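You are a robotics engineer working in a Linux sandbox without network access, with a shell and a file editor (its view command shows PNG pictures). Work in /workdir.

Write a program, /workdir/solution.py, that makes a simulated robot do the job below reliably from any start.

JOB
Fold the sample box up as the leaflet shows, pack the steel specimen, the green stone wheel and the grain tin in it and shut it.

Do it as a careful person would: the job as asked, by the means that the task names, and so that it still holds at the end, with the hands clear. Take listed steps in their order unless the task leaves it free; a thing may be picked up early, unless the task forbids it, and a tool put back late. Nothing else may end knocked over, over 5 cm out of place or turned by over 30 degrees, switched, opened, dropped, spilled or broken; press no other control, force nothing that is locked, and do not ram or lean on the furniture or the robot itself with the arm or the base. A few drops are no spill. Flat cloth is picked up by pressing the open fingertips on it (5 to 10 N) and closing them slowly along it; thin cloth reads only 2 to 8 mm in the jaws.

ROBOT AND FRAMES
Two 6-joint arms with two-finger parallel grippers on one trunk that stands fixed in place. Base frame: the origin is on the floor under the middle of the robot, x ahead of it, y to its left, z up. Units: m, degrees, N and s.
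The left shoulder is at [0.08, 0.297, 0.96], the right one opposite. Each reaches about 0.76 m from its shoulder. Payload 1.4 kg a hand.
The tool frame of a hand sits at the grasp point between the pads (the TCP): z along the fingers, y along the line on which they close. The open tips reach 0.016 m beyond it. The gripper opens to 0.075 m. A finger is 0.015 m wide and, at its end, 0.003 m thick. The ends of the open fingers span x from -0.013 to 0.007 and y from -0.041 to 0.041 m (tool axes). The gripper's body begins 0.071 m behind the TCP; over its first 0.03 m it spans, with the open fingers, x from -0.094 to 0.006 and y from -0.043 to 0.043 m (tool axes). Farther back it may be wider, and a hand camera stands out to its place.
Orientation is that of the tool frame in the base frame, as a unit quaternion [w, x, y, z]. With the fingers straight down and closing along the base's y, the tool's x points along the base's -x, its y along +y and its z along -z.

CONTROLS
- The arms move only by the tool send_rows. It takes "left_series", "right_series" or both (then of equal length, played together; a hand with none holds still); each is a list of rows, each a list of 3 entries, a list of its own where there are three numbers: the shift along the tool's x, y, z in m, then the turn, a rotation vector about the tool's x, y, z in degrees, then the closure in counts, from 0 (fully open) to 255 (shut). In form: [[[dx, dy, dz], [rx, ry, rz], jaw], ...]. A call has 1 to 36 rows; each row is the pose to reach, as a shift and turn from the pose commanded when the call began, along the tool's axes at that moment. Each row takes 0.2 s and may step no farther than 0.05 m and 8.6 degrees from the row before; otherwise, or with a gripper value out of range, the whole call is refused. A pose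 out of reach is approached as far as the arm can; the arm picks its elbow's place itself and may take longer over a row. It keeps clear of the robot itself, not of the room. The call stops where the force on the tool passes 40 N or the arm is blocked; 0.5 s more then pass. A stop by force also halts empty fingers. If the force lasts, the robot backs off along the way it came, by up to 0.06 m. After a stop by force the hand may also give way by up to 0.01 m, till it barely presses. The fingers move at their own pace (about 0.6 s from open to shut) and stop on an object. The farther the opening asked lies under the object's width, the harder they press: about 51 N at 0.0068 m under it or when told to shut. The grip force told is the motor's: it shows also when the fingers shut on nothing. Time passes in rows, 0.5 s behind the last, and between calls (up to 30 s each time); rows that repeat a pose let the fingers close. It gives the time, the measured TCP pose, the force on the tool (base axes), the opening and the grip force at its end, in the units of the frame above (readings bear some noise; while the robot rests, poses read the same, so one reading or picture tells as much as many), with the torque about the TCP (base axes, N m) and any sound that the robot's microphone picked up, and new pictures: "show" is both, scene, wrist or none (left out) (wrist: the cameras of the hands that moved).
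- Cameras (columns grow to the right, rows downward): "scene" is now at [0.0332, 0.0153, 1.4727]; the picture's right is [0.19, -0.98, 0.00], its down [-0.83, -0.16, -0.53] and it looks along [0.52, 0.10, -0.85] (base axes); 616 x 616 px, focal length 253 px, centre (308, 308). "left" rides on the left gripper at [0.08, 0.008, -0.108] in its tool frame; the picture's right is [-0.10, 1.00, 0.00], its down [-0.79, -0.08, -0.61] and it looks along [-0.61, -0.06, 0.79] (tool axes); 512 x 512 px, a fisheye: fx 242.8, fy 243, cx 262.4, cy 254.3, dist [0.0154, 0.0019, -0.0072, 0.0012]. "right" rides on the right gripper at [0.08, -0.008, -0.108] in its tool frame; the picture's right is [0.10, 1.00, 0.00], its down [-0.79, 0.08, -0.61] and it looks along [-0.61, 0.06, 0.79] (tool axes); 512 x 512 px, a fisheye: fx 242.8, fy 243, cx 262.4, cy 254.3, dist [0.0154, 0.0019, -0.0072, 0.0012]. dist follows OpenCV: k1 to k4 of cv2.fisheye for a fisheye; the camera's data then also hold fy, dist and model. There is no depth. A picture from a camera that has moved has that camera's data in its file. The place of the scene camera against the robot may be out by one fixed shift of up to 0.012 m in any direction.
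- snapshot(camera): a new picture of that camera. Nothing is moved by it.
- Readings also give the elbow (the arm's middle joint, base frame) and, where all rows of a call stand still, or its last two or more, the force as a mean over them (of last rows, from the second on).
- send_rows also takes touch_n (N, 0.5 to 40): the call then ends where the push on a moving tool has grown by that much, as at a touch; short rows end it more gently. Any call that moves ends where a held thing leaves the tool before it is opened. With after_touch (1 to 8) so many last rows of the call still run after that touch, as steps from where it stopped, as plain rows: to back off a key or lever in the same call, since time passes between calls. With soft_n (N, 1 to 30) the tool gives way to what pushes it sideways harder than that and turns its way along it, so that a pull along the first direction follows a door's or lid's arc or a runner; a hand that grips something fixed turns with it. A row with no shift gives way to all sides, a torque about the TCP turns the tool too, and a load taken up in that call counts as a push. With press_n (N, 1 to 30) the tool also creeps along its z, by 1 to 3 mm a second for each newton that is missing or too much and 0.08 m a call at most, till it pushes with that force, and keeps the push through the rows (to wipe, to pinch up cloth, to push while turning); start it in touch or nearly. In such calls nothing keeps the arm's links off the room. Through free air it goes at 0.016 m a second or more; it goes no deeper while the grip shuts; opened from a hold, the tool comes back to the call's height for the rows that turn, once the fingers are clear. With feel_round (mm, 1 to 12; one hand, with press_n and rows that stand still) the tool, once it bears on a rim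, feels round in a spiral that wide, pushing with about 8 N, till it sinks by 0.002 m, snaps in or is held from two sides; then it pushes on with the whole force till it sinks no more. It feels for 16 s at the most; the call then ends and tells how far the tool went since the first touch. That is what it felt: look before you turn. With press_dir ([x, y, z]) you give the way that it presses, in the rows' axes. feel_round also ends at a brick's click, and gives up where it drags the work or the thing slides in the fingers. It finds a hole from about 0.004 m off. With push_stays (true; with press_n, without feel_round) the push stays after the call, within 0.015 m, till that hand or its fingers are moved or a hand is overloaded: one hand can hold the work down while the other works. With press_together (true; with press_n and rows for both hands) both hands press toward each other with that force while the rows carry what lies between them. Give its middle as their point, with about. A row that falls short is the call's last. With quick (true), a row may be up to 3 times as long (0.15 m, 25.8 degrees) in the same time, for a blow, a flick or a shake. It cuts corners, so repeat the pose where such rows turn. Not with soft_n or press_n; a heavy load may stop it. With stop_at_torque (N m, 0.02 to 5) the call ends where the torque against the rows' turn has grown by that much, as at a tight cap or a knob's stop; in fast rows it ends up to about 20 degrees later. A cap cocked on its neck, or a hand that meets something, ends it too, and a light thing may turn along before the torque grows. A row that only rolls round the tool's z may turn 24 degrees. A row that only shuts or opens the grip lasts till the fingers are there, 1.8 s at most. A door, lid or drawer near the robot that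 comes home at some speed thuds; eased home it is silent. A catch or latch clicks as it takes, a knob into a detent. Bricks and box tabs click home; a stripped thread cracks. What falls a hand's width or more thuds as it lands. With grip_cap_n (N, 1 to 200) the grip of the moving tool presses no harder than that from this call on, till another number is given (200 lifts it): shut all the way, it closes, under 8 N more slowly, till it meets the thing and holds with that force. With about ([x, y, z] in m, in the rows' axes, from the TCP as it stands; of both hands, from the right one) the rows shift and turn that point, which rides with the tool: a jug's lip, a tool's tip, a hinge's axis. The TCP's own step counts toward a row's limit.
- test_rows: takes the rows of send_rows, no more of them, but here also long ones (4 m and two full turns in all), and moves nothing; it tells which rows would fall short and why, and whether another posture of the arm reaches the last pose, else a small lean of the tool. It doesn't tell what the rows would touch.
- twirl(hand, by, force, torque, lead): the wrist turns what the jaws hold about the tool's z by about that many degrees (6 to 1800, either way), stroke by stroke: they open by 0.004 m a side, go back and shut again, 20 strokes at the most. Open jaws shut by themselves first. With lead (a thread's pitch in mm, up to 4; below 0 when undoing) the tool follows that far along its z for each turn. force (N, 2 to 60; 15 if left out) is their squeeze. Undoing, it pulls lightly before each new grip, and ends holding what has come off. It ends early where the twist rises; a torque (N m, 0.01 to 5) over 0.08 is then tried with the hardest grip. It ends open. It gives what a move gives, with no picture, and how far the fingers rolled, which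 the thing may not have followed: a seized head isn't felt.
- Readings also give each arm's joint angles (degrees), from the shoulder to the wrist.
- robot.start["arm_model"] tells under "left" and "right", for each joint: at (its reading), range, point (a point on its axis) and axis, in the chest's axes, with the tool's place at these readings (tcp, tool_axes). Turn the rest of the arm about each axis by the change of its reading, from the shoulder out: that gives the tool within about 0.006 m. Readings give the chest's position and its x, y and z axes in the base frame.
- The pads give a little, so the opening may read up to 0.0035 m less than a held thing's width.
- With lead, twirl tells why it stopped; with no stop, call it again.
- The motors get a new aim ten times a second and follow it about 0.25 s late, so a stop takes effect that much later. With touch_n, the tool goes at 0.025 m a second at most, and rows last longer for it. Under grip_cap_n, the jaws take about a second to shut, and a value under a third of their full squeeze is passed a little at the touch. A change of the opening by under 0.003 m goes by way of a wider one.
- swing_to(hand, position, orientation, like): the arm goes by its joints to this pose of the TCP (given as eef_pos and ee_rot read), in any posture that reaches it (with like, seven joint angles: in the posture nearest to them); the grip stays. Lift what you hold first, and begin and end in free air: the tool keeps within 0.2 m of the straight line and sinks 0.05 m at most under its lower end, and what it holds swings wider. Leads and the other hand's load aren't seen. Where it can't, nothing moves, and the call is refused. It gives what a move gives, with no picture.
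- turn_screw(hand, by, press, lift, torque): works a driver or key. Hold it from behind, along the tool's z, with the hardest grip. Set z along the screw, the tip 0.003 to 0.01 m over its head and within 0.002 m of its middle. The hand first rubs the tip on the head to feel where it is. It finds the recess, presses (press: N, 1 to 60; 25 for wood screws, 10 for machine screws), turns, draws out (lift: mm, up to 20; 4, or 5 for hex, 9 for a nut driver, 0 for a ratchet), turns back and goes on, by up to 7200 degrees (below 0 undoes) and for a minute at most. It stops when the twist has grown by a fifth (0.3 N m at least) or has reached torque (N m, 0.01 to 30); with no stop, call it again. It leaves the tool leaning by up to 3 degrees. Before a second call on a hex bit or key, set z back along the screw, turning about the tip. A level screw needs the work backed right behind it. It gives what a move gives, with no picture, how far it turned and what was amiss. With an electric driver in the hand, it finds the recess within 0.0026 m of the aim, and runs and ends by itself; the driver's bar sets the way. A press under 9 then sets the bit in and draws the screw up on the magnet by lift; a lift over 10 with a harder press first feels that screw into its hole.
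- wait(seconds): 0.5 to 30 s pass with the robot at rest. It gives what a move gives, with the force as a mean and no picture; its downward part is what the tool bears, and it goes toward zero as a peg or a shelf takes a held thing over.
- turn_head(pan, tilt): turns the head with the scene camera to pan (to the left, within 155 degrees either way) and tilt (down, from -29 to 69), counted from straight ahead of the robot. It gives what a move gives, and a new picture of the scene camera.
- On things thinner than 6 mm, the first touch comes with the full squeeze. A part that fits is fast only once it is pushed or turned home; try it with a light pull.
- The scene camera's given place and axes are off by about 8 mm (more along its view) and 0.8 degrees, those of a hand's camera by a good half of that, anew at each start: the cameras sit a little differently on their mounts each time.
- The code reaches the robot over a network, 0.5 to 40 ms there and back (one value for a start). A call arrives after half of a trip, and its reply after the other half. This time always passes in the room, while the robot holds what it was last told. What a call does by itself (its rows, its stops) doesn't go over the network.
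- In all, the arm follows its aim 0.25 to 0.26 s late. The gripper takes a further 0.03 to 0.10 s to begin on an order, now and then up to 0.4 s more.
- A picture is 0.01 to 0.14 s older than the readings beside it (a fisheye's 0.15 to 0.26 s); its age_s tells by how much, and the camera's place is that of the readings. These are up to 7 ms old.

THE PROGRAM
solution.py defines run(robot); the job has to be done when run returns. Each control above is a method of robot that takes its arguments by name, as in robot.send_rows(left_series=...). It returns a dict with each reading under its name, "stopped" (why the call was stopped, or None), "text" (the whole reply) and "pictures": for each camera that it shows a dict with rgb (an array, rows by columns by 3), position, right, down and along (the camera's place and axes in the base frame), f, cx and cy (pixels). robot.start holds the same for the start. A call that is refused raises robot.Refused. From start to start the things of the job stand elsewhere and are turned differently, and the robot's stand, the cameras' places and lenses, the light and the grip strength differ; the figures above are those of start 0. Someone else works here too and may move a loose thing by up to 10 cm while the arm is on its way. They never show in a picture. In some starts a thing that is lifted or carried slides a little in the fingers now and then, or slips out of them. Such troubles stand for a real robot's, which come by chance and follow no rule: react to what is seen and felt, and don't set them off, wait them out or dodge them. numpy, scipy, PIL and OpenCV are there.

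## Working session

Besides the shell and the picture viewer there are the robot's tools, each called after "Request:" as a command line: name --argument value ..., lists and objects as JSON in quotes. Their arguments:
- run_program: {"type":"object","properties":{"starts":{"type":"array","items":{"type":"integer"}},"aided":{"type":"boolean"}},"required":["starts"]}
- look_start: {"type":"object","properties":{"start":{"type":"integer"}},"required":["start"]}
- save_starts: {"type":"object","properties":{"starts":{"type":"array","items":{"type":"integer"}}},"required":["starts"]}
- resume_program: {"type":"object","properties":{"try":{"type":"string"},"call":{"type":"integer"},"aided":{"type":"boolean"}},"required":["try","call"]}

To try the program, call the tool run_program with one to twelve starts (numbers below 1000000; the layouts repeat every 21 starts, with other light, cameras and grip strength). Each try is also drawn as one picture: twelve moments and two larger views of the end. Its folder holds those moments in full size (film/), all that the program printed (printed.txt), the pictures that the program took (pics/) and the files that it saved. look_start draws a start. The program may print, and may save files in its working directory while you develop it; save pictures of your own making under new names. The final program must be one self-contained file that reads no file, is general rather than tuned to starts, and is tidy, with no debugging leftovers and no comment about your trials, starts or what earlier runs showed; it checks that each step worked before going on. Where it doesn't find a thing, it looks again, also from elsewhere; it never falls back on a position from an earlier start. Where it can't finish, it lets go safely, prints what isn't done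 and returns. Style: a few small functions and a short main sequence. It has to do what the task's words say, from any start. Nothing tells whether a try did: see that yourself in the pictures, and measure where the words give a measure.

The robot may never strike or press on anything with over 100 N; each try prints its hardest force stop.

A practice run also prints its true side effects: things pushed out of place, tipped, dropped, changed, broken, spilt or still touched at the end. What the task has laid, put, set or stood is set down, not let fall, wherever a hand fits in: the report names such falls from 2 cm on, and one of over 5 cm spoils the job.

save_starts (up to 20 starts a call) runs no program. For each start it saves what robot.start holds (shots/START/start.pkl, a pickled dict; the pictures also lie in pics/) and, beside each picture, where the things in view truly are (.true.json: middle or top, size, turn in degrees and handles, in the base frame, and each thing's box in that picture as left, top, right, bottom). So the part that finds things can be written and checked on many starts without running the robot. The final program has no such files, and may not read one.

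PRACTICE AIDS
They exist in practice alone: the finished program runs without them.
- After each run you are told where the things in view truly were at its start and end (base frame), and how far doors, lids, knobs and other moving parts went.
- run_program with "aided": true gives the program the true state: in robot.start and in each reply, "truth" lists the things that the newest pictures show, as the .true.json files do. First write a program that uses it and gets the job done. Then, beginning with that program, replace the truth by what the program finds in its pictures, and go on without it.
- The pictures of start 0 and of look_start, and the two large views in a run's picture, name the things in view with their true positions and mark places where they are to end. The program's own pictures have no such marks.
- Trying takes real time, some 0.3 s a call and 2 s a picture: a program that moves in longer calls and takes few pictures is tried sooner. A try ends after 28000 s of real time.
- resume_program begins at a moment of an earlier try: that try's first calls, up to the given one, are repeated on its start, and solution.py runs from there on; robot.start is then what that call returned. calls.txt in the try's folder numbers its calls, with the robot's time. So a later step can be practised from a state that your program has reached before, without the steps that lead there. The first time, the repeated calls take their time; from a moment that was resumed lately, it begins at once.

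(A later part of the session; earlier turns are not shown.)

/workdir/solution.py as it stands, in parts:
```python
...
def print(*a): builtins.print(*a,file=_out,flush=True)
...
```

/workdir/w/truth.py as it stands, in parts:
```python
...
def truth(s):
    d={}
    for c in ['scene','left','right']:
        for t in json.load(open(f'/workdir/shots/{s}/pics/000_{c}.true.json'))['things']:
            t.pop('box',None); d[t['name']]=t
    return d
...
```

View /workdir/w/leaf.png

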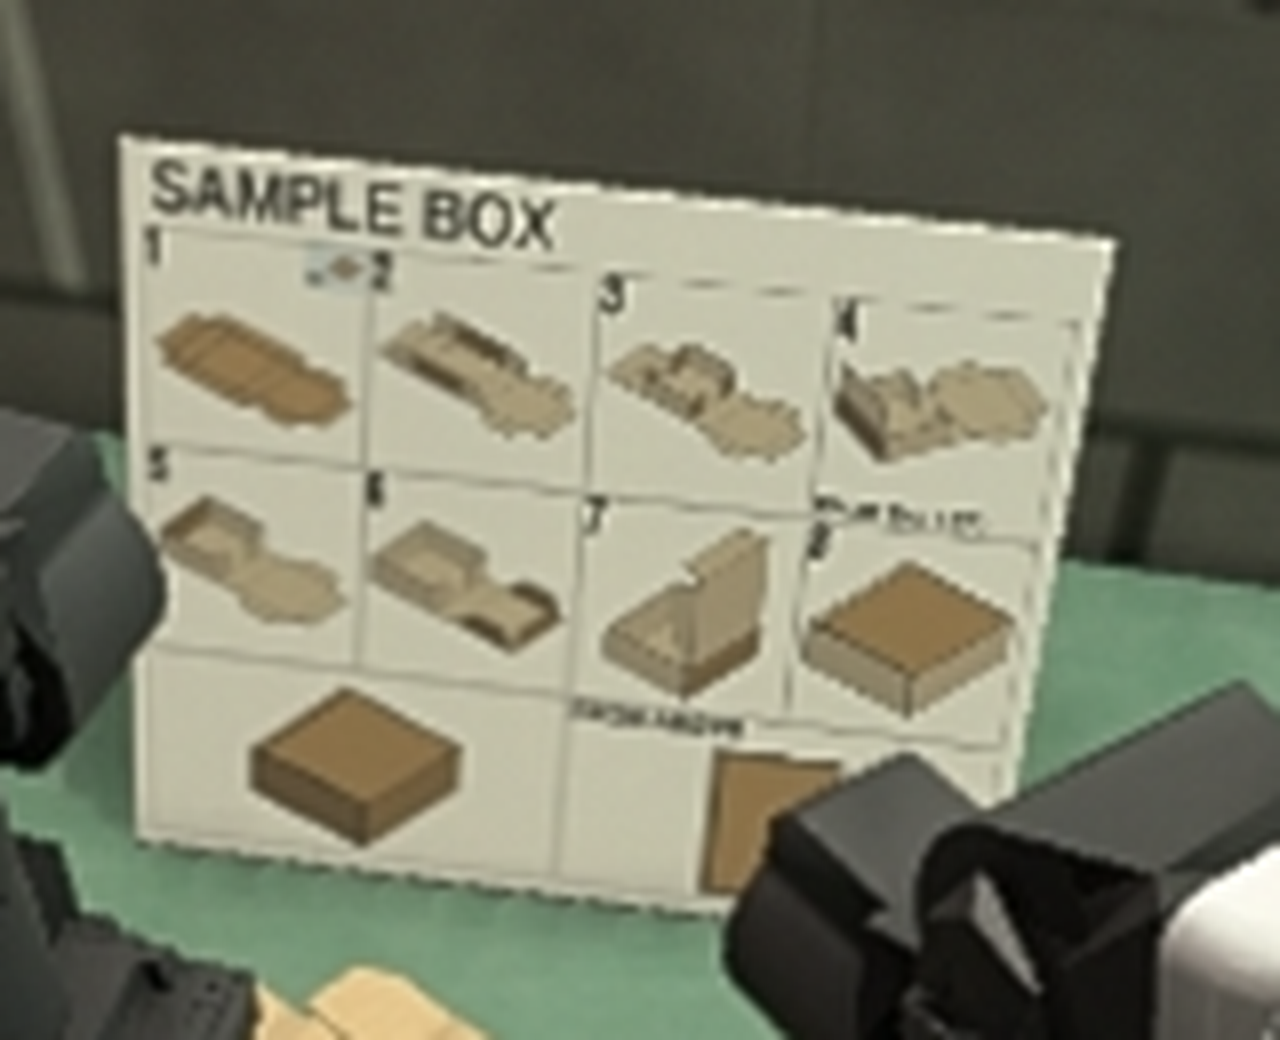

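View /workdir/w/all.png

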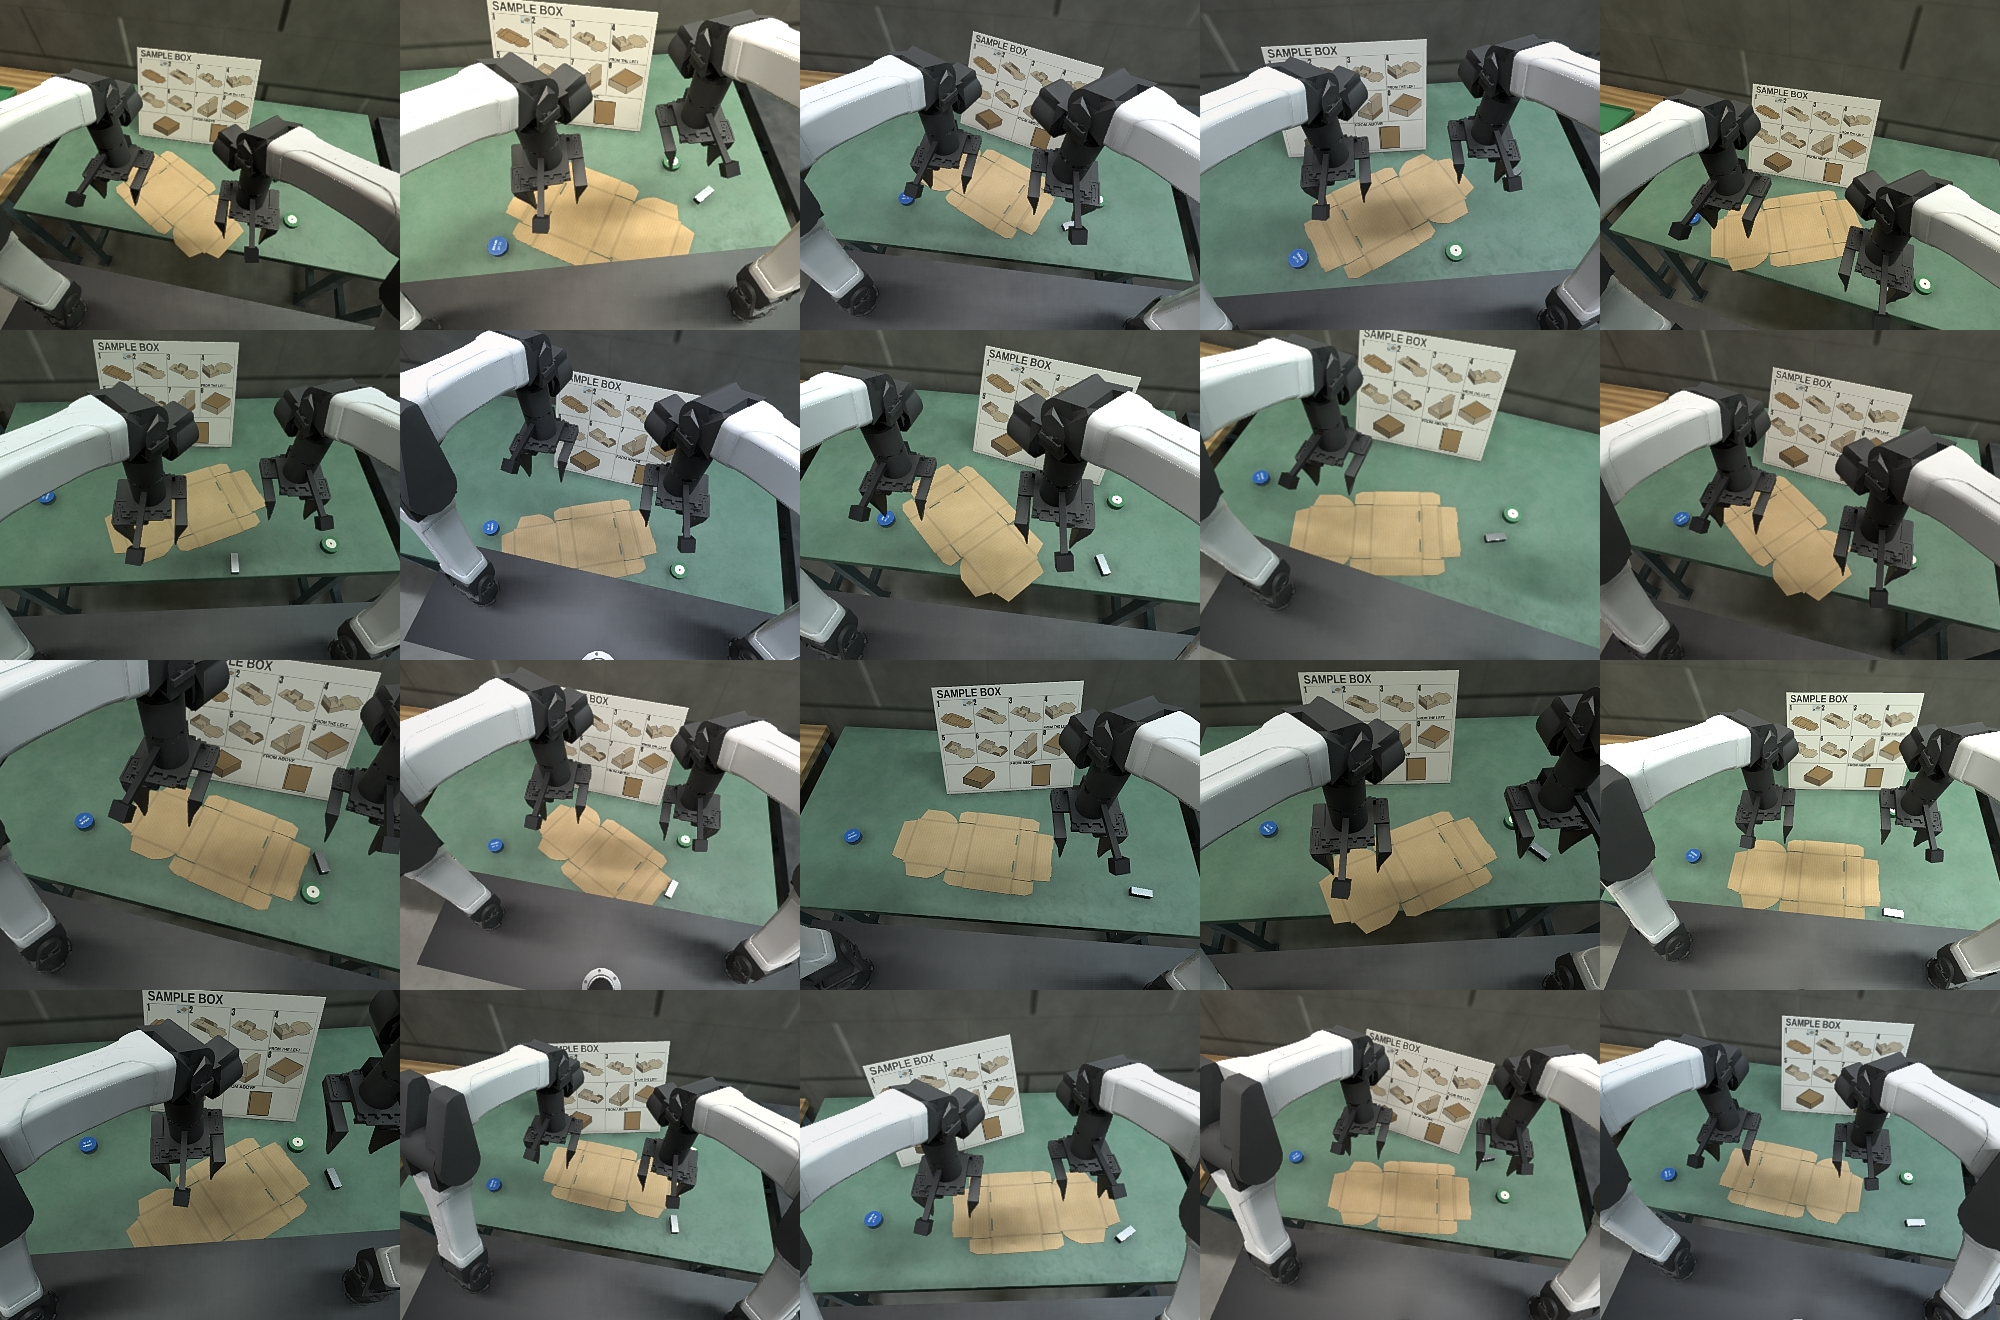

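```bash
cd /workdir; cat w/cam.py w/mont.py w/mock.py w/tab.py w/truth.py; ls runs/021_start12 runs/021_start12/*/ | head -60; cat shots/12/pics/*scene*.true.json | head -c 6000
```

```text
import numpy as np, cv2, json
def load(path):
    c=json.load(open(path[:-4]+'.json')); c['rgb']=cv2.imread(path)[:,:,::-1].copy()
    for k in ('position','right','down','along'): c[k]=np.array(c[k])
    return c
def proj_cam(c,P):
    if c.get('model')=='fisheye':
        r=np.hypot(P[...,0],P[...,1])+1e-12; t=np.arctan2(r,P[...,2]); k=c['dist']; t2=t*t
        td=t*(1+t2*(k[0]+t2*(k[1]+t2*(k[2]+t2*k[3]))))
        return np.stack([c['f']*td*P[...,0]/r+c['cx'],c['fy']*td*P[...,1]/r+c['cy']],-1)
    return np.stack([c['f']*P[...,0]/P[...,2]+c['cx'],c['f']*P[...,1]/P[...,2]+c['cy']],-1)
def proj(c,P):
    R=np.c_[c['right'],c['down'],c['along']]
    return proj_cam(c,(P-c['position'])@R)
def rect(c,o,u,v,w,h,s):
    X,Y=np.meshgrid(np.arange(int(w/s))*s-w/2,np.arange(int(h/s))*s-h/2)
    P=np.array(o)+X[...,None]*np.array(u)+Y[...,None]*np.array(v)
    m=proj(c,P).astype(np.float32)
    return cv2.remap(c['rgb'],m[...,0],m[...,1],cv2.INTER_CUBIC)
import sys,glob
from PIL import Image, ImageDraw
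def mont(files,out='/workdir/w/a.png',cols=3,size=512,crop=None):
    rows=(len(files)+cols-1)//cols
    im=Image.new('RGB',(cols*size,rows*size))
    for i,f in enumerate(files):
        a=Image.open(f)
        if 'scene' in f and crop: a=a.crop(crop)
        a=a.resize((size,size),Image.LANCZOS)
        if 'left' in f or 'right' in f: a=a.rotate(180)
        ImageDraw.Draw(a).text((4,4),f.split('/')[-1],fill=(255,255,0))
        im.paste(a,((i%cols)*size,(i//cols)*size))
    im.save(out)
if __name__=='__main__':
    run=sorted(glob.glob('/workdir/runs/%s*'%sys.argv[1]))[-1]
    fs=sorted(glob.glob(run+'/pics/*.png'))
    fs=[f for f in fs if '/000_' not in f]
    kw=dict(a.split('=') for a in sys.argv[2:])
    if 'cam' in kw: fs=[f for f in fs if any(c in f for c in kw['cam'].split(','))]
    if 'sel' in kw: fs=eval('fs[%s]'%kw['sel'])
    print([f.split('/')[-1][:-4] for f in fs])
    mont(fs,cols=int(kw.get('cols',3)),size=int(kw.get('size',512)),crop=eval(kw.get('crop','(170,130,450,410)')))
"""offline dry run: perfect arms, reach and clearance checks"""
import sys,pickle,runpy,os,builtins
sys.path.insert(0,'/workdir/w')
from lib0 import *
from truth import truth
print=builtins.print
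def balls(h,T,w=0.075):
    q=ikq(h,T); F=[]; A=pose([0.06,SH[h],0.96])
    for off,ax,a in zip(([0,0,0],[0.02,0,0],[0,0,0.264],[0.245,0,0.06],[0.074,0,0],[0,0,0]),([0,0,1],[0,1,0],[0,1,0],[0,1,0],[0,0,1],[1,0,0]),q-[0,0,np.pi/2,0,0,0]):
        A=A@pose(off,Rot.from_rotvec(np.array(ax)*a).as_matrix()); F.append(A)
    S=[]
    def add(A,p,r): S.append(np.r_[(A@[*p,1])[:3],r])
    for s in np.linspace(0.1,0.264,5): add(F[1],[0,0,s],0.045)
    for s in np.linspace(0.03,0.245,8): add(F[2],[s,0,0.06],0.036)
    for y in (-0.02,0.02): add(F[3],[0,y,0],0.036)
    add(F[3],[0.03,0,0.05],0.03)
    for z in (0.045,0.075): add(F[3],[0.074,0,z],0.036)
    for z in (-0.185,-0.155,-0.125): add(T,[-0.044,0,z],0.033)
    for x in (-0.078,-0.044,-0.01):
        for y in (-0.028,0,0.028): add(T,[x,y,-0.086],0.021)
    for s in (-1,1):
        add(T,[0,s*(w/2+0.002),0.01],0.006); add(T,[-0.005,s*(w/2+0.004),-0.008],0.011); add(T,[-0.01,s*(w/2+0.007),-0.03],0.015)
        add(T,[-0.008,s*(w/2+0.01),-0.058],0.016); add(T,[-0.04,s*(w/2+0.006),-0.055],0.018)
    for s in (0.3,0.55,0.8): add(T,np.array([-0.02,0,-0.16])*(1-s)+s*np.array([0.088,0,-0.118]),0.009)
    add(T,[0.088,0,-0.118],0.022)
    return np.array(S)
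def clearance(TL,TR,wl=0.075,wr=0.075):
    a,b=balls('left',TL,wl),balls('right',TR,wr)
    d=np.linalg.norm(a[:,None,:3]-b[None,:,:3],axis=2)-a[:,None,3]-b[None,:,3]
    i,j=np.unravel_index(d.argmin(),d.shape); return d.min(),i,j
class Mock:
    class Refused(Exception): pass
    def __init__(s,n):
        s.start=pickle.load(open(f'/workdir/shots/{n}/start.pkl','rb')); s.start['truth']=list(truth(n).values())
        s.start['truth']+=[{'name':"sample box "+n,'now':0} for n in PAN]
        for t in s.start['truth']:
            if 'now' in t: t['now']=8
        s.T={h:pose(s.start[h+'_eef_pos'],rot_of(s.start[h+'_ee_rot'])) for h in HANDS}; s.w={h:0.075 for h in HANDS}; s.t=0; s.n=0
    def reply(s):
        r=dict(s.start); r['t']=s.t; s.n+=1
        for h in HANDS:
            q=Rot.from_matrix(s.T[h][:3,:3]).as_quat(); r[h+'_eef_pos']=list(s.T[h][:3,3]); r[h+'_ee_rot']=[q[3],*q[:3]]; r[h+'_width']=s.w[h]
        return r
    def send_rows(s,left_series=None,right_series=None,**k):
        S={h:x for h,x in (('left',left_series),('right',right_series)) if x}; T0=dict(s.T); worst={h:(999,) for h in S}; cl=(9,)
        n=len(next(iter(S.values()))); assert n<=36
        for i in range(n):
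            for h in S:
                p,rv,j=S[h][i]; T=T0[h]@pose(p,Rot.from_rotvec(rv,degrees=True).as_matrix()); d,a=gap(T,s.T[h]); assert d<=0.05 and a<=8.6 or k.get('quick'),(d,a)
                s.T[h]=T; s.w[h]=0.075*(1-j/255); m=ik(h,T)[:2]
                if m[0]<worst[h][0]: worst[h]=(m[0],i,m[1])
            c=clearance(s.T['left'],s.T['right'],s.w['left'],s.w['right'])
            if c[0]<cl[0]: cl=(*c,i)
        s.t+=0.2*n+0.5
        for h in S:
            if worst[h][0]<8: print('call',s.n+1,h,'margin',worst[h])
        if cl[0]<0.015: print('call',s.n+1,'clearance',np.round(cl,3))
        return s.reply()
    def test_rows(s,**k): return {'text':''}
    def wait(s,seconds): s.t+=seconds; return s.reply()
    def snapshot(s,camera): return s.reply()
if __name__=='__main__':
    os.chdir('/tmp'); m=Mock(int(sys.argv[1])); runpy.run_path('/workdir/solution.py')['run'](m); print('mock time',m.t,'calls',m.n)
import sys; sys.path.insert(0,'/workdir/w')
from cam import *
ims=[]
for s in range(20):
    c=load(f'/workdir/shots/{s}/pics/000_scene.png')
    im=rect(c,[0.45,0.05,0.74],[0,-1,0],[-1,0,0],1.28,0.96,0.004)[:,:,::-1].copy()
    for x in np.arange(0,0.9,0.1):
        r=int((0.45-x+0.48)/0.004); cv2.line(im,(0,r),(8,r),(0,255,255),1); cv2.line(im,(312,r),(320,r),(0,255,255),1)
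        if s%4==0: cv2.putText(im,f'{x:.1f}',(10,r+3),0,0.3,(0,255,255))
    cv2.putText(im,str(s),(280,15),0,0.5,(0,0,255),2); ims.append(im)
cv2.imwrite('/workdir/w/a.png',np.vstack([np.hstack(ims[i*4:i*4+4]) for i in range(5)]))
import json,pickle,glob,numpy as np
def truth(s):
    d={}
    for c in ['scene','left','right']:
        for t in json.load(open(f'/workdir/shots/{s}/pics/000_{c}.true.json'))['things']:
            t.pop('box',None); d[t['name']]=t
    return d
if __name__=='__main__':
    from collections import defaultdict
    P=defaultdict(list)
    for s in range(20):
        d=truth(s)
        b=d['sample box']
        st=pickle.load(open(f'/workdir/shots/{s}/start.pkl','rb'))
        print(s,b['centre'],b['size'],b['yaw'],[ (d[k]['centre'],d[k]['size'],d[k]['yaw']) if k in d else None for k in ['steel specimen','green stone wheel','grain tin']], st['chest position'], [k for k in d if not k.startswith('sample box') and k not in ['steel specimen','green stone wheel','grain tin']])
        y=np.radians(b['yaw']);R=np.array([[np.cos(y),-np.sin(y),0],[np.sin(y),np.cos(y),0],[0,0,1]])
        for k,t in d.items():
            if 'pivot' in t:
                P[k].append(np.r_[R.T@(np.array(t['centre'])-b['centre']),R.T@(np.array(t['pivot'])-b['centre']),R.T@t['axis'],R.T@(np.array(t.get('handles',[b['centre']])[0])-b['centre']),np.array(t['shut_open'])/1000])
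    np.set_printoptions(suppress=True,precision=1,linewidth=200)
    for k,v in P.items():
        v=np.array(v)*1000; print(f'{k:32s}',len(v),v.mean(0),v.std(0)[:6].max().round(1))
runs/021_start12:
calls.txt
film
film.png
out.txt
pics
printed.txt
solution.py

runs/021_start12/film/:
00_0s.png
01_0s.png
02_6s.png
03_6s.png
04_13s.png
05_13s.png
06_18s.png
07_18s.png
08_23s.png
09_23s.png
10_24s.png
11_24s.png

runs/021_start12/pics/:
000_left.json
000_left.png
000_right.json
000_right.png
000_scene.json
000_scene.png
002_left.json
002_left.png
020_scene.json
020_scene.png
{"time_s": 0.0, "things": [{"name": "sample box", "centre": [0.43, 0.06, 0.741], "size": [0.163, 0.143, 0.003], "yaw": -4.0, "tilt": 0, "foot_top_z": [0.74, 0.743], "box": [272, 275, 328, 329]}, {"name": "steel specimen", "centre": [0.324, -0.35, 0.75], "size": [0.055, 0.02, 0.02], "yaw": -97.0, "tilt": 0, "foot_top_z": [0.74, 0.76], "box": [437, 337, 461, 349]}, {"name": "sample box inside", "top": [0.43, 0.062, 0.743], "size": [0.136, 0.106], "yaw": -4.0}, {"name": "green stone wheel", "centre": [0.525, -0.265, 0.749], "size": [0.05, 0.05, 0.018], "yaw": 171.0, "tilt": 0, "foot_top_z": [0.74, 0.758]}, {"name": "grain tin", "centre": [0.44, 0.485, 0.749], "size": [0.048, 0.048, 0.019], "yaw": 126.0, "tilt": 0, "foot_top_z": [0.74, 0.759], "box": [152, 279, 171, 295]}, {"name": "sample box left front ear", "centre": [0.317, -0.029, 0.741], "handles": [[0.325, -0.053, 0.741]], "moves": "turns", "axis": [-1.0, 0.07, 0.0], "pivot": [0.319, 0.0, 0.741], "now": -0.0, "shut_open": [90.0, 0.0], "box": [318, 330, 341, 346]}, {"name": "sample box inner wall", "centre": [0.418, -0.089, 0.741], "handles": [[0.417, -0.105, 0.741]], "moves": "turns", "axis": [-1.0, 0.07, 0.0], "pivot": [0.42, -0.066, 0.741], "now":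 0.0, "shut_open": [90.0, 0.0], "box": [341, 283, 362, 332]}, {"name": "sample box wall top", "centre": [0.42, -0.063, 0.741], "moves": "turns", "axis": [-1.0, 0.07, 0.0], "pivot": [0.421, -0.059, 0.741], "now": -0.0, "shut_open": [90.0, 0.0], "box": [339, 283, 346, 331]}, {"name": "sample box front wall", "centre": [0.422, -0.035, 0.741], "moves": "turns", "axis": [-1.0, 0.07, 0.0], "pivot": [0.424, -0.011, 0.741], "now": -0.0, "shut_open": [90.0, 0.0], "box": [322, 280, 344, 332]}, {"name": "sample box left side", "centre": [0.324, 0.068, 0.741], "moves": "turns", "axis": [0.07, 1.0, 0.0], "pivot": [0.348, 0.066, 0.741], "now": -0.0, "shut_open": [90.0, 0.0], "box": [269, 322, 321, 345]}, {"name": "sample box right front ear", "centre": [0.528, -0.045, 0.741], "handles": [[0.522, -0.067, 0.741]], "moves": "turns", "axis": [-1.0, 0.07, 0.0], "pivot": [0.53, -0.016, 0.741], "now": -0.0, "shut_open": [90.0, 0.0], "box": [328, 268, 348, 282]}, {"name": "sample box left lid wing", "centre": [0.349, 0.256, 0.741], "handles": [[0.336, 0.268, 0.741]], "moves": "turns", "axis": [0.07, 1.0, 0.0], "pivot": [0.366, 0.252, 0.741], "now": 0.0, "shut_open": [90.0, 0.0], "box": [213, 312, 253, 328]}, {"name": "sample box lid flap", "centre": [0.45, 0.332, 0.741], "handles": [[0.451, 0.344, 0.741]], "moves": "turns", "axis": [1.0, -0.07, 0.0], "pivot": [0.448, 0.312, 0.741], "now": 0.0, "shut_open": [90.0, 0.0], "box": [200, 270, 226, 310]}, {"name": "sample box left back ear", "centre": [0.331, 0.163, 0.741], "handles": [[0.343, 0.183, 0.741]], "moves": "turns", "axis": [1.0, -0.07, 0.0], "pivot": [0.329, 0.136, 0.741], "now": 0.0, "shut_open": [90.0, 0.0], "box": [251, 320, 273, 337]}, {"name": "sample box right side", "centre": [0.535, 0.052, 0.741], "moves": "turns", "axis": [-0.07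, -1.0, 0.0], "pivot": [0.511, 0.054, 0.741], "now": -0.0, "shut_open": [90.0, 0.0], "box": [284, 262, 329, 280]}, {"name": "sample box lid", "centre": [0.443, 0.246, 0.741], "moves": "turns", "axis": [1.0, -0.07, 0.0], "pivot": [0.438, 0.18, 0.741], "now": 0.0, "shut_open": [90.0, 0.0], "box": [211, 268, 267, 318]}]}
```

```bash
cd /workdir; cat w/e13.py; for r in 019 020 021; do echo == $r; cat runs/${r}*/out.txt | cut -c1-220; done; grep -l blocked runs/*/out.txt runs/*/printed.txt runs/*/calls.txt
```

```text
def run(robot):
    g=Rig(robot); B=true_box(g.r)
    def test(h,T):
        D=inv(g.cmd[h])@T
        r=robot.test_rows(**{h+'_series':[[D[:3,3].tolist(),Rot.from_matrix(D[:3,:3]).as_rotvec(degrees=True).tolist(),255]]})
        return r['text'][:170].replace('\n',' ')
    g.go('right',pose([0.3,-0.42,1.0],g.cmd['right'][:3,:3]))
    h='left'
    for z,x in (((-0.3,-0.6,-0.75),(0.2,1,0)),((-0.45,-0.75,-0.5),(0.3,0.3,-1))):
        T=tool([0.30,0.22,0.80],z,x); print(ik(h,T)[:2])
        if ik(h,T)[0]>3: g.go(h,T,show='wrist')
    for el in (40,55):
        z=np.array([np.cos(np.radians(el))*np.cos(np.radians(20)),-np.sin(np.radians(20)),-np.sin(np.radians(el))*np.cos(np.radians(20))]); y=np.array([np.sin(np.radians(el)),0,np.cos(np.radians(el))])
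        x=np.cross(y,z); x=x*np.sign(x[1])
        g.go(h,tool([0.40,0.0,0.80],z,x),jaw=255)
        for X in (0.34,0.32,0.30,0.28,0.26,0.24,0.22):
            T=tool([X,0.0,0.755],z,x); print(el,X,ik(h,T)[0].round(),ik(h,T)[2][3].round(3),test(h,T))
    T=B@tool([0,0.03,0.003],lean([0.6,-0.8,0],0),[-0.6,1,0])
    g.go(h,UP(0.08)@T,UP(0.015)@T,jaw=0,show='scene')
    for F,d,a in ((3,[-0.05,0,0],0),(3,[0,0,0],25),(6,[0.05,0,0],0),(6,[0,0,0],-25)):
        g.go(h,T,loaded(h,T,[0,0,-F]),step=0.02); b0=boxpose(g.r); p0=g.read(h)[:3,3]
        T=pose(T[:3,3]+d,turn([0,0,1],a)@T[:3,:3])
        g.go(h,loaded(h,T,[0,0,-F]),step=0.012,deg=5); print(F,d,a,b0,boxpose(g.r),g.read(h)[:3,3]-p0,g.r[h+'_ft_force'])
    g.go(h,T,UP(0.08)@T)
== 019
lift   t=25.7 [  -1.7 -131.6   26.1] F [-9.7, 3.5] [17.2, 14.2, 10.6] ([0.435, 0.069, 0.741], 0.0, 0) 
lift   t=26.6 [  -5.7 -124.3   32.6] F [-8.3, 3.9] [25.4, 13.4, 9.5] ([0.436, 0.069, 0.741], 1.0, 0) 
back   t=28.9 [ -22.  -197.6    9.3] F [0.1, -0.2] [9.0, 3.5, 1.5] ([0.436, 0.069, 0.741], 1.0, 0) 
shut   t=30.4 [ -21.1 -197.6   12. ] F [0.3, 0.2] [9.0, 3.5, 1.5] ([0.436, 0.069, 0.741], 1.0, 0) 
to70   t=34.3 [-13.5 -88.2  38.1] F [-1.2, -0.2] [68.1, 5.8, 3.1] ([0.437, 0.07, 0.741], 2.0, 0) 
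back   t=38.0 [ -25.1 -178.    15.4] F [0.2, -0.4] [31.2, 3.6, 1.6] ([0.437, 0.07, 0.741], 2.0, 0) 
to90   t=41.7 [-13.7 -77.9  41.8] F [-3.4, -0.2] [82.6, 3.8, 1.8] ([0.437, 0.07, 0.741], 2.0, 0) 
back   t=45.4 [ -24.1 -177.6   15.4] F [0.4, -1.3] [39.1, 3.6, 1.6] ([0.437, 0.07, 0.741], 2.0, 0) 
to110  t=49.1 [-12.6 -69.1  38.8] F [-2.9, 0.7] [95.9, 3.6, 1.6] ([0.437, 0.07, 0.741], 2.0, 0) 
back   t=52.7 [ -24.7 -176.5   14.1] F [-0.3, -0.5] [45.4, 3.6, 1.6] ([0.437, 0.07, 0.741], 2.0, 0) 
to135  t=56.6 [-12.7 -63.4  23.9] F [-5.9, 3.0] [112.6, 3.5, 1.5] ([0.437, 0.07, 0.741], 2.0, 0) 
back   t=60.1 [ -24.2 -177.3   15.8] F [0.3, -0.5] [54.8, 3.6, 1.6] ([0.437, 0.07, 0.741], 2.0, 0) 
wait   t=63.6 [ -24.2 -177.4   15.8] F [0.2, 0.2] [54.8, 3.6, 1.6] ([0.437, 0.07, 0.741], 2.0, 0) 
wait   t=74.2 [ -24.3 -177.6   15.8] F [0.3, -0.1] [54.8, 3.6, 1.6] ([0.437, 0.07, 0.741], 2.0, 0) 
wait   t=94.7 [ -24.6 -176.8   16. ] F [0.8, -0.1] [54.7, 3.6, 1.6] ([0.437, 0.069, 0.741], 2.0, 0) 
== 020
to115  t=67.0 [ -1.7 -60.8  36.7] F [-3.4, 1.5] [108.2, 3.6, 1.6] ([0.438, 0.069, 0.743], 2.0, 1) 
back   t=69.9 [   0.2 -102.9   23.4] F [1.1, 1.2] [56.0, 3.6, 1.6] ([0.438, 0.069, 0.741], 2.0, 0) 
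to115  t=72.8 [ -1.3 -60.9  37.2] F [-4.6, 0.3] [108.1, 3.6, 1.6] ([0.438, 0.069, 0.743], 2.0, 1) 
back   t=75.7 [   0.2 -103.5   22.4] F [-0.2, -0.1] [56.8, 3.6, 1.6] ([0.438, 0.069, 0.742], 2.0, 0) 
to115  t=78.6 [ -1.1 -60.5  37.6] F [-3.0, 1.1] [108.6, 3.6, 1.6] ([0.438, 0.069, 0.743], 2.0, 1) 
held   t=89.2 [ -1.3 -59.9  37.8] F [-2.6, 0.8] [109.4, 3.6, 1.5] ([0.438, 0.069, 0.742], 2.0, 1) 
back   t=92.1 [   0.9 -103.5   23.2] F [0.1, 0.4] [61.8, 3.6, 1.5] ([0.438, 0.069, 0.742], 2.0, 0) 
to140  t=95.0 [ -2.1 -45.7  28.9] F [-3.0, 1.4] [135.9, 3.5, 1.5] ([0.438, 0.069, 0.741], 2.0, 0) 
back   t=97.7 [  -0.4 -104.2   22.6] F [-0.6, 0.1] [68.1, 3.5, 1.5] ([0.438, 0.069, 0.741], 2.0, 0) 
to160  t=101.2 [ -2.4 -40.1  28.5] F [-5.4, 8.9] [140.8, 3.5, 1.5] ([0.438, 0.069, 0.741], 2.0, 0) 
back   t=104.3 [  -1.1 -103.1   22.4] F [0.4, -0.4] [74.9, 3.5, 1.5] ([0.438, 0.069, 0.742], 2.0, 0) 
to180  t=107.9 [ -1.1 -39.5  28. ] F [-5.4, 16.7] [141.6, 3.5, 1.5] ([0.438, 0.069, 0.741], 2.0, 0) 
back   t=111.2 [  -1.6 -104.1   22. ] F [0.1, 0.1] [79.5, 3.5, 1.5] ([0.438, 0.069, 0.742], 2.0, 0) 
to180  t=115.3 [ -1.2 -38.8  27. ] F [-6.6, 24.7] [142.2, 3.5, 1.5] ([0.438, 0.069, 0.741], 2.0, 0) 
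held   t=117.8 [ -1.3 -38.8  27. ] F [-5.4, 23.7] [142.2, 3.5, 1.5] ([0.438, 0.069, 0.741], 2.0, 0) 
back   t=121.7 [   0.2 -104.    23.1] F [-0.3, 0.1] [83.7, 3.4, 1.4] ([0.438, 0.069, 0.742], 2.0, 0) 
to180  t=125.8 [ -1.3 -38.2  27.2] F [-6.7, 25.3] [142.2, 3.4, 1.4] ([0.438, 0.069, 0.741], 2.0, 0) 
back   t=129.8 [  -0.3 -103.2   22. ] F [0.0, 0.5] [84.1, 3.4, 1.4] ([0.438, 0.069, 0.742], 2.0, 0) 
wait   t=150.3 [  -0.5 -103.6   21.6] F [1.2, -0.2] [84.1, 3.4, 1.4] ([0.438, 0.069, 0.742], 2.0, 0) 
== 021
(np.float64(15.512795814109936), array([ -1.1,  25. , 120.2,  55.9, -37. , 102.5]))
(np.float64(-35.29319628698687), array([  7.3,  40.1, 110.2,  77. , -43. , 153.3]))
40 0.34 37.0 [0.197 0.021 0.875] every row is in reach
40 0.32 35.0 [0.177 0.021 0.875] left hand would fall short: row 1 (row 1: the arm would meet the robot's body; short by 0.007 m and 0.0 degrees; no clear posture reaches the last pose from here; it does
40 0.3 33.0 [0.157 0.021 0.875] left hand would fall short: row 1 (row 1: the arm would meet the robot's body; short by 0.023 m and 0.0 degrees; no clear posture reaches the last pose from here; it does
40 0.28 32.0 [0.137 0.021 0.875] left hand would fall short: row 1 (row 1: the arm would meet the robot's body; short by 0.038 m and 0.0 degrees; no clear posture reaches the last pose from here; it does
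40 0.26 32.0 [0.117 0.021 0.875] left hand would fall short: row 1 (row 1: the arm would meet the robot's body; short by 0.054 m and 0.0 degrees; no clear posture reaches the last pose from here)
40 0.24 32.0 [0.097 0.021 0.875] left hand would fall short: row 1 (row 1: the arm would meet the robot's body; short by 0.072 m and 0.0 degrees; no clear posture reaches the last pose from here)
40 0.22 32.0 [0.077 0.021 0.875] left hand would fall short: row 1 (row 1: the arm would meet the robot's body; short by 0.089 m and 0.0 degrees; no clear posture reaches the last pose from here)
55 0.34 43.0 [0.233 0.021 0.908] every row is in reach
55 0.32 40.0 [0.213 0.021 0.908] every row is in reach
55 0.3 38.0 [0.193 0.021 0.908] every row is in reach
55 0.28 37.0 [0.173 0.021 0.908] every row is in reach
55 0.26 35.0 [0.153 0.021 0.908] left hand would fall short: row 1 (row 1: the arm would meet the robot's body; short by 0.011 m and 0.0 degrees; no clear posture reaches the last pose from here; it does
55 0.24 34.0 [0.133 0.021 0.908] left hand would fall short: row 1 (row 1: the arm would meet the robot's body; short by 0.031 m and 0.0 degrees; no clear posture reaches the last pose from here; it does
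55 0.22 34.0 [0.113 0.021 0.908] left hand would fall short: row 1 (row 1: the arm would meet the robot's body; short by 0.052 m and 0.0 degrees; no clear posture reaches the last pose from here)
3 [-0.05, 0, 0] 0 ([0.43, 0.06, 0.741], -4.0, 0) ([0.403, 0.059, 0.741], -6.0, 0) [-0.0369 -0.0033  0.0017] [4.0, -1.9, 4.1]
3 [0, 0, 0] 25 ([0.401, 0.059, 0.741], -6.0, 0) ([0.4, 0.057, 0.741], -6.0, 0) [-0.0107  0.008   0.0001] [-1.0, 1.4, 1.8]
6 [0.05, 0, 0] 0 ([0.4, 0.057, 0.741], -5.0, 0) ([0.421, 0.057, 0.741], -6.0, 0) [ 0.0333  0.0003 -0.0006] [-4.9, 0.8, 6.8]
6 [0, 0, 0] -25 ([0.424, 0.056, 0.741], -6.0, 0) ([0.428, 0.055, 0.741], -6.0, 0) [-0.0019  0.009   0.0003] [-0.7, 0.2, 6.6]
runs/010_start12/out.txt
runs/014_start12/out.txt
```

```bash
cd /workdir; cat w/e12.py; cat w/e8.py; for r in 014 015 016; do echo == $r; cat runs/${r}*/out.txt | cut -c1-200 | head -40; done
```

```text
def run(robot):
    g=resumed(robot,'019',0); B=true_box(g.r); RB=B[:3,:3]
    N=('front wall','wall top','inner wall'); A={}
    def ang(): A.update(angles(g.r)); return A
    def st(h,tag,off=(0,0)):
        a=ang(); f=lambda T:(((inv(true_box(g.r))@T)@[off[0],off[1],TIP,1])[:3]*1000).round(1)
        print(f'{tag:6s} t={g.r["t"]:.1f}',f(g.read(h)),'F',g.r[h+'_ft_force'][1:],[a.get(n) for n in N],boxpose(g.r),g.r['stopped'] or '')
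    H=B@tool([-0.02,0.03,0.003],lean([0.8,-1,0],35),[-1,0.6,0]); H2=B@tool([-0.02,0.11,0.003],lean([0.8,-1,0],35),[-1,0.6,0])
    g.go('left',H,UP(0.02)@H,UP(0.02)@H2,H2,loaded('left',H2,RB@[0,-2,-10]),step=0.02)
    h='right'; y0=-0.0715
    def W(th,r=0.038,F=3):
        c,s=np.cos(np.radians(th)),np.sin(np.radians(th)); al=max(20,min(54,100-th))
        Q=turn([0,1,0],-20)@frame(lean([0,1,0],al),[-1,0,0]); return loaded(h,B@tool([0,y0-r*c-0.004*s,r*s-0.004*c+0.002],Q[:,2],Q[:,0]),RB@[0,F*s,F*c])
    def cyc(th,F,hold=0):
        g.go(h,*[W(t,F=0 if t<50 else F if t==th else 3) for t in np.linspace(40,th,9)],step=0.015); st(h,f'to{th}')
        if hold: g.call('wait',seconds=hold); st(h,'held')
        g.go(h,*[W(t,F=0) for t in np.linspace(th,35,9)],step=0.02,show='scene' if th==180 and F>8 else 'none'); st(h,'back')
    cyc(115,3); cyc(115,3); cyc(115,3,10); cyc(140,4); cyc(160,5); cyc(180,6); cyc(180,14,2); cyc(180,14)
    g.call('wait',seconds=20); st(h,'wait')
    pickle.dump(g.log,open('log.pkl','wb'))
def run(robot):
    g=Rig(robot); B=true_box(g.r); RB=B[:3,:3]
    def st(h,tag,off,*names):
        a=angles(g.r); Bn=true_box(g.r); f=lambda T:(((inv(Bn)@T)@[off[0],off[1],TIP,1])[:3]*1000).round(1)
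        e=''
        if all(n in a for n in names): e=((hinge('lid flap',a)@[0,0.0396,0,1])[1:3]*1000).round(1)
        print(f'{tag:6s}',f(g.read(h))[1:],'edge',e,'F',g.r[h+'_ft_force'][1:],[a.get(n) for n in names],g.r['stopped'] or '')
    H=B@tool([-0.03,0.03,0.003],lean([0.6,1,0],35),[-1,-0.5,0])
    g.go('right',UP(0.08)@H,UP(0.02)@H,jaw=255)
    HL=lambda f:loaded('right',H,RB@[0,f,-9])
    g.go('right',H,HL(0),step=0.02,show='scene'); st('right','hold',(0,0),'x')
    h='left'; N=('lid flap','lid','back wall')
    y0=0.0715; L=0.2195
    for al,n in ((15,3),(30,3),(0,3),(15,6)):
        print('== tilt',al,'N',n)
        R=frame(lean([0,-1,0],al),[-1,0,0]); s=np.sign(-R[1,1]); off=(0,-s*0.0375)
        def W(x,z,fx=0,fz=0): return loaded(h,true_box(g.r)@tool([-0.03,x,z],R[:,2],R[:,0],off=off),RB@[0,-fx,fz],off)
        def E(th,n,t):
            c,s=np.cos(np.radians(th)),np.sin(np.radians(th)); return W(y0+L*c,0.001+L*s,n*c+t*s,-n*s+t*c)
        g.go(h,W(0.31,0.06),jaw=0,**({'show':'both'} if al==15 and n==3 else {}))
        g.go(h,W(0.305,0.02),W(0.302,0.001,0,-2),W(0.29,0.001,1,-1.5),step=0.01)
        g.both({h:[E(0,n,-1)],'right':[HL(n/2)]},step=0.02); st(h,'push',off,*N)
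        for t in (1,2,3.5,5,7,9,11,14,17,20,24,28,32,37,42):
            g.go(h,E(t,n,0.3)); st(h,f'{t}',off,*N)
            a=angles(g.r)
            if t>3 and abs(a['lid'])+abs(a['back wall'])+abs(a.get('lid flap',0))<2: break
        g.both({h:[E(t,-8,0)],'right':[HL(0)]}); st(h,'off',off,*N)
        if angles(g.r)['back wall']>3: break
    g.call('wait',seconds=3); st(h,'wait',off,*N)
    pickle.dump(g.log,open('log.pkl','wb'))
== 014
!! stopped in row 4 (right hand): the arm was blocked (hand on something outside); the commanded pose is now the measured one []
hold     [-16.2 163.   10.9] F [0.3, 0.3, -0.4] [] ([0.43, 0.06, 0.742], -4.0) stopped in row 4 (right hand): the arm was blocked (hand on something outside); the commanded pose is now the measured on
!! stopped in row 5 (right hand): the arm was blocked (hand on something outside); the commanded pose is now the measured one []
== 015
hold     [-29.8  25.5   3.8] F [-1.4, -2.4, 11.1] [0.01, -0.04, -0.04] 0.0 [] ([0.43, 0.06, 0.741], -4.0, 0) 
push     [-19.8 288.7   1.1] F [-0.1, 4.7, 1.4] [0.18, -0.02, 0.0] 0.075 [-0.0, -0.0, 0.0] ([0.43, 0.06, 0.741], -4.0, 0) 
lift     [-26.7 248.7  77.8] F [-1.7, -0.5, 0.3] [0.01, -0.07, -0.06] 0.075 [1.0, -0.2, 0.2] ([0.43, 0.06, 0.741], -4.0, 0) 
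lift     [-22.2 205.1 147.8] F [0.6, 0.1, -0.9] [0.01, -0.04, -0.03] 0.075 [None, -0.2, 0.2] ([0.43, 0.06, 0.741], -4.0, 0) 
off      [-20.8 254.2 165.6] F [-1.8, -1.5, -0.8] [-0.02, -0.02, 0.0] 0.075 [None, -0.2, 0.2] ([0.43, 0.06, 0.741], -4.0, 0) 
off      [-20.4 330.4 171.5] F [-2.5, -0.7, -0.7] [0.01, -0.01, 0.0] 0.075 [None, -0.2, 0.2] ([0.43, 0.06, 0.741], -4.0, 0) 
wait     [-19.8 330.4 172.5] F [-0.9, -0.9, 0.1] [-0.03, 0.02, 0.03] 0.075 [None, -0.2, 0.2] ([0.43, 0.06, 0.741], -4.0, 0) 
free     [-19.6 329.4 172.5] F [-1.1, 0.0, -0.3] [0.03, 0.01, -0.05] 0.075 [1.0, -0.1, 0.1] ([0.43, 0.061, 0.741], -4.0, 0) 
== 016
hold   [25.5  3.8] edge  F [-2.4, 11.1] [None] 
== tilt 15 N 3
push   [289.7   0.8] edge [292.    1.5] F [2.3, 0.2] [-0.0, -0.0, 0.0] 
1      [289.6   1.8] edge [292.    2.2] F [1.4, -0.8] [-0.0, 0.1, 0.1] 
2      [289.9   5.7] edge [292.    5.9] F [2.2, -0.7] [0.0, 0.7, 0.6] 
3.5    [289.8  11.3] edge [291.8   9.9] F [1.2, -0.5] [0.0, 1.4, 1.1] 
5      [277.5  17.3] edge [292.    1.6] F [0.0, 0.0] [0.0, -0.1, 0.1] 
off    [333.4  22.3] edge [292.    1.6] F [0.3, -0.2] [0.0, -0.1, 0.1] 
== tilt 30 N 3
push   [289.6   2.9] edge [292.    1.6] F [4.7, 0.6] [-0.0, -0.1, 0.1] 
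1      [289.7   3. ] edge [292.    1.6] F [2.7, 0.2] [-0.0, -0.1, 0.1] 
2      [281.6   8.3] edge [292.    1.6] F [0.1, -0.5] [-0.0, -0.1, 0.1] 
3.5    [277.4  13.7] edge [292.    1.9] F [1.0, -0.7] [-0.0, -0.0, 0.1] 
off    [333.2   8. ] edge [292.    1.9] F [-1.4, -0.2] [-0.0, -0.0, 0.1] 
== tilt 0 N 3
push   [286.3   1.8] edge [292.    1.4] F [2.2, 2.2] [-0.1, -0.0, 0.0] 
1      [284.5   2.3] edge [292.    1.4] F [0.5, 0.7] [-0.1, -0.0, 0.0] 
2      [278.6   4. ] edge [292.    1.4] F [0.5, -0.4] [-0.1, -0.0, 0.0] 
3.5    [277.4   9.6] edge [292.    1.4] F [0.4, -1.6] [-0.1, -0.0, 0.0] 
off    [329.4  21.6] edge [292.    1.4] F [-0.5, 0.5] [-0.1, -0.0, 0.0] 
== tilt 15 N 6
push   [288.6   0.8] edge [292.    1.4] F [5.1, 1.2] [-0.1, -0.0, 0.0] 
1      [288.6   1.3] edge [292.    1.8] F [5.7, -0.8] [-0.1, -0.0, 0.1] 
2      [288.7   5.2] edge [292.    5.8] F [5.4, -0.5] [-0.1, 0.7, 0.6] 
3.5    [288.5  10.3] edge [291.8  10.6] F [5.1, -0.9] [-0.1, 1.5, 1.2] 
5      [288.3  16.1] edge [291.5  16.3] F [5.7, 0.0] [-0.1, 2.5, 1.9] 
7      [287.7  23.5] edge [290.8  24.1] F [5.0, -0.5] [-0.1, 3.7, 3.0] 
9      [287.  31.] edge [289.9  30.6] F [5.0, -1.5] [0.3, 4.9, 3.7] 
11     [257.8  38.7] edge [292.    1.8] F [0.6, 0.5] [0.4, 0.0, 0.0] 
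off    [328.1  45.4] edge [292.    1.8] F [-0.4, -0.1] [0.4, 0.0, 0.0] 
wait   [327.9  45.2] edge [292.    1.8] F [-0.4, 0.2] [0.4, 0.0, 0.0] 
```

```bash
cd /workdir; python3 - <<'E'
import sys; sys.path.insert(0,'w')
from truth import truth
for s in range(20):
    d=truth(s); b=d['sample box']
    print(s,b['centre'][:2],b['yaw'],[ (d[k]['centre'][:2],d[k]['yaw']) if k in d else None for k in ['steel specimen','green stone wheel','grain tin']])
E
python3 w/tab.py; cat runs/014*/solution.py | tail -22; cat runs/010*/out.txt | grep -B3 blocked | cut -c1-250
```

```text
0 [0.495, 0.217] 147.0 [([0.62, -0.164], -50.0), ([0.452, -0.206], -73.0), ([0.541, 0.446], 117.0)]
1 [0.327, 0.007] 151.0 [([0.34, -0.325], 123.0), ([0.448, -0.263], 102.0), ([0.252, 0.206], -16.0)]
2 [0.444, 0.047] -27.0 [([0.344, -0.19], 116.0), ([0.44, -0.276], -58.0), ([0.371, 0.327], -88.0)]
3 [0.37, 0.044] -155.0 [([0.47, -0.364], 123.0), ([0.255, -0.16], 13.0), ([0.266, 0.233], -144.0)]
4 [0.518, 0.155] 28.0 [([0.378, -0.121], -155.0), ([0.422, -0.208], -78.0), ([0.428, 0.502], -67.0)]
5 [0.504, -0.049] 20.0 [([0.304, -0.119], -3.0), ([0.35, -0.392], 42.0), ([0.539, 0.425], 175.0)]
6 [0.297, 0.083] 23.0 [([0.54, -0.217], -163.0), ([0.253, -0.175], 154.0), ([0.255, 0.413], -164.0)]
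7 [0.46, 0.174] 136.0 [([0.338, -0.23], -161.0), ([0.549, -0.281], 102.0), ([0.404, 0.375], -18.0)]
8 [0.329, 0.128] 18.0 [([0.391, -0.138], 113.0), ([0.478, -0.172], -7.0), ([0.362, 0.573], -139.0)]
9 [0.512, 0.226] 142.0 [([0.598, -0.126], 11.0), ([0.457, -0.194], 179.0), ([0.432, 0.492], 151.0)]
10 [0.416, 0.034] -10.0 [([0.422, -0.175], -156.0), ([0.34, -0.163], -132.0), ([0.387, 0.421], 146.0)]
11 [0.3, 0.027] -29.0 [([0.249, -0.16], -20.0), ([0.425, -0.192], -172.0), ([0.288, 0.423], -62.0)]
12 [0.43, 0.06] -4.0 [([0.324, -0.35], -97.0), ([0.525, -0.265], 171.0), ([0.44, 0.485], 126.0)]
13 [0.41, -0.101] 22.0 [([0.412, -0.404], -140.0), ([0.518, -0.356], 3.0), ([0.527, 0.344], 48.0)]
14 [0.307, -0.033] 0.0 [([0.213, -0.239], 86.0), ([0.581, -0.265], 174.0), ([0.338, 0.39], -118.0)]
15 [0.311, -0.112] 27.0 [([0.331, -0.358], -171.0), ([0.443, -0.287], -59.0), ([0.479, 0.284], 106.0)]
16 [0.47, 0.091] 176.0 [([0.321, -0.18], 7.0), ([0.616, -0.236], -136.0), ([0.358, 0.422], 2.0)]
17 [0.436, -0.053] -178.0 [([0.344, -0.347], -58.0), ([0.662, -0.234], 145.0), ([0.41, 0.339], -21.0)]
18 [0.359, 0.009] 5.0 [([0.538, -0.221], 108.0), ([0.395, -0.275], 56.0), ([0.439, 0.456], 141.0)]
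19 [0.397, 0.157] 176.0 [([0.309, -0.305], -79.0), ([0.467, -0.286], -127.0), ([0.335, 0.505], 31.0)]
    g.go(h,UP(0.1)@W(0.305,0),jaw=0)
    y0=0.2524; L=0.0385
    def E(th,n,t):
        c,s=np.cos(np.radians(th)),np.sin(np.radians(th)); return W(y0+L*c,0.001+L*s,n*c+t*s,-n*s+t*c)
    for push in (10,13):
        g.go(h,W(0.305,0.02),W(0.302,0.001,0,-2),W(0.29,0.001,2,-1.5),step=0.01)
        g.both({h:[E(0,push,-1)],'right':[HL(push-3)]},step=0.02); st(h,'push',off,*N)
        g.both({h:[E(12,push,3.5),E(27,push,4),E(42,push,4),E(45,4,3),E(45,-3,1)],'right':[HL(push-3)]*3+[HL(3),HL(0)]},step=0.049,deg=8.5); st(h,'lift',off,*N)
        g.go(h,W(0.31,0.03),step=0.02); st(h,'off',off,*N)
        if angles(g.r)['lid flap']>5: break
    g.go(h,W(0.302,0.001,0,-2),W(0.285,0.001,2,-1),step=0.01); st(h,'under',off,*N)
    y0=0.2524
    g.go(h,*[W(y0+0.035*np.cos(a),0.035*np.sin(a)-0.003,2,2) for a in np.radians([10,20,30,40])],step=0.01); st(h,'arc',off,*N)
    g.go(h,W(0.305,0.012),step=0.02); st(h,'back',off,*N)
    if angles(g.r)['lid flap']<10: return
    for y in (y0+0.016,y0,y0-0.010,y0-0.018,y0-0.026,y0-0.034):
        g.go(h,W(y,0.024 if y>y0-0.02 else 0.02,1.5,0),step=0.01,rest=3); st(h,'in',off,*N); print('     ',g.r.get('left_mean force'))
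        g.go(h,W(0.295,0.02),step=0.02); st(h,'back',off,*N)
    for k in range(2):
        g.call('wait',seconds=3); st(h,'wait',off,*N)
    g.call('snapshot',camera=h)
    pickle.dump(g.log,open('log.pkl','wb'))
!! stopped in row 8 (right hand): the arm was blocked; the commanded pose is now the measured one []
hold     [-17.  140.    8.9] F [0.6, 0.2, 0.4] [] ([0.429, 0.06, 0.742], -4.0) stopped in row 8 (right hand): the arm was blocked; the commanded pose is now the measured one
```

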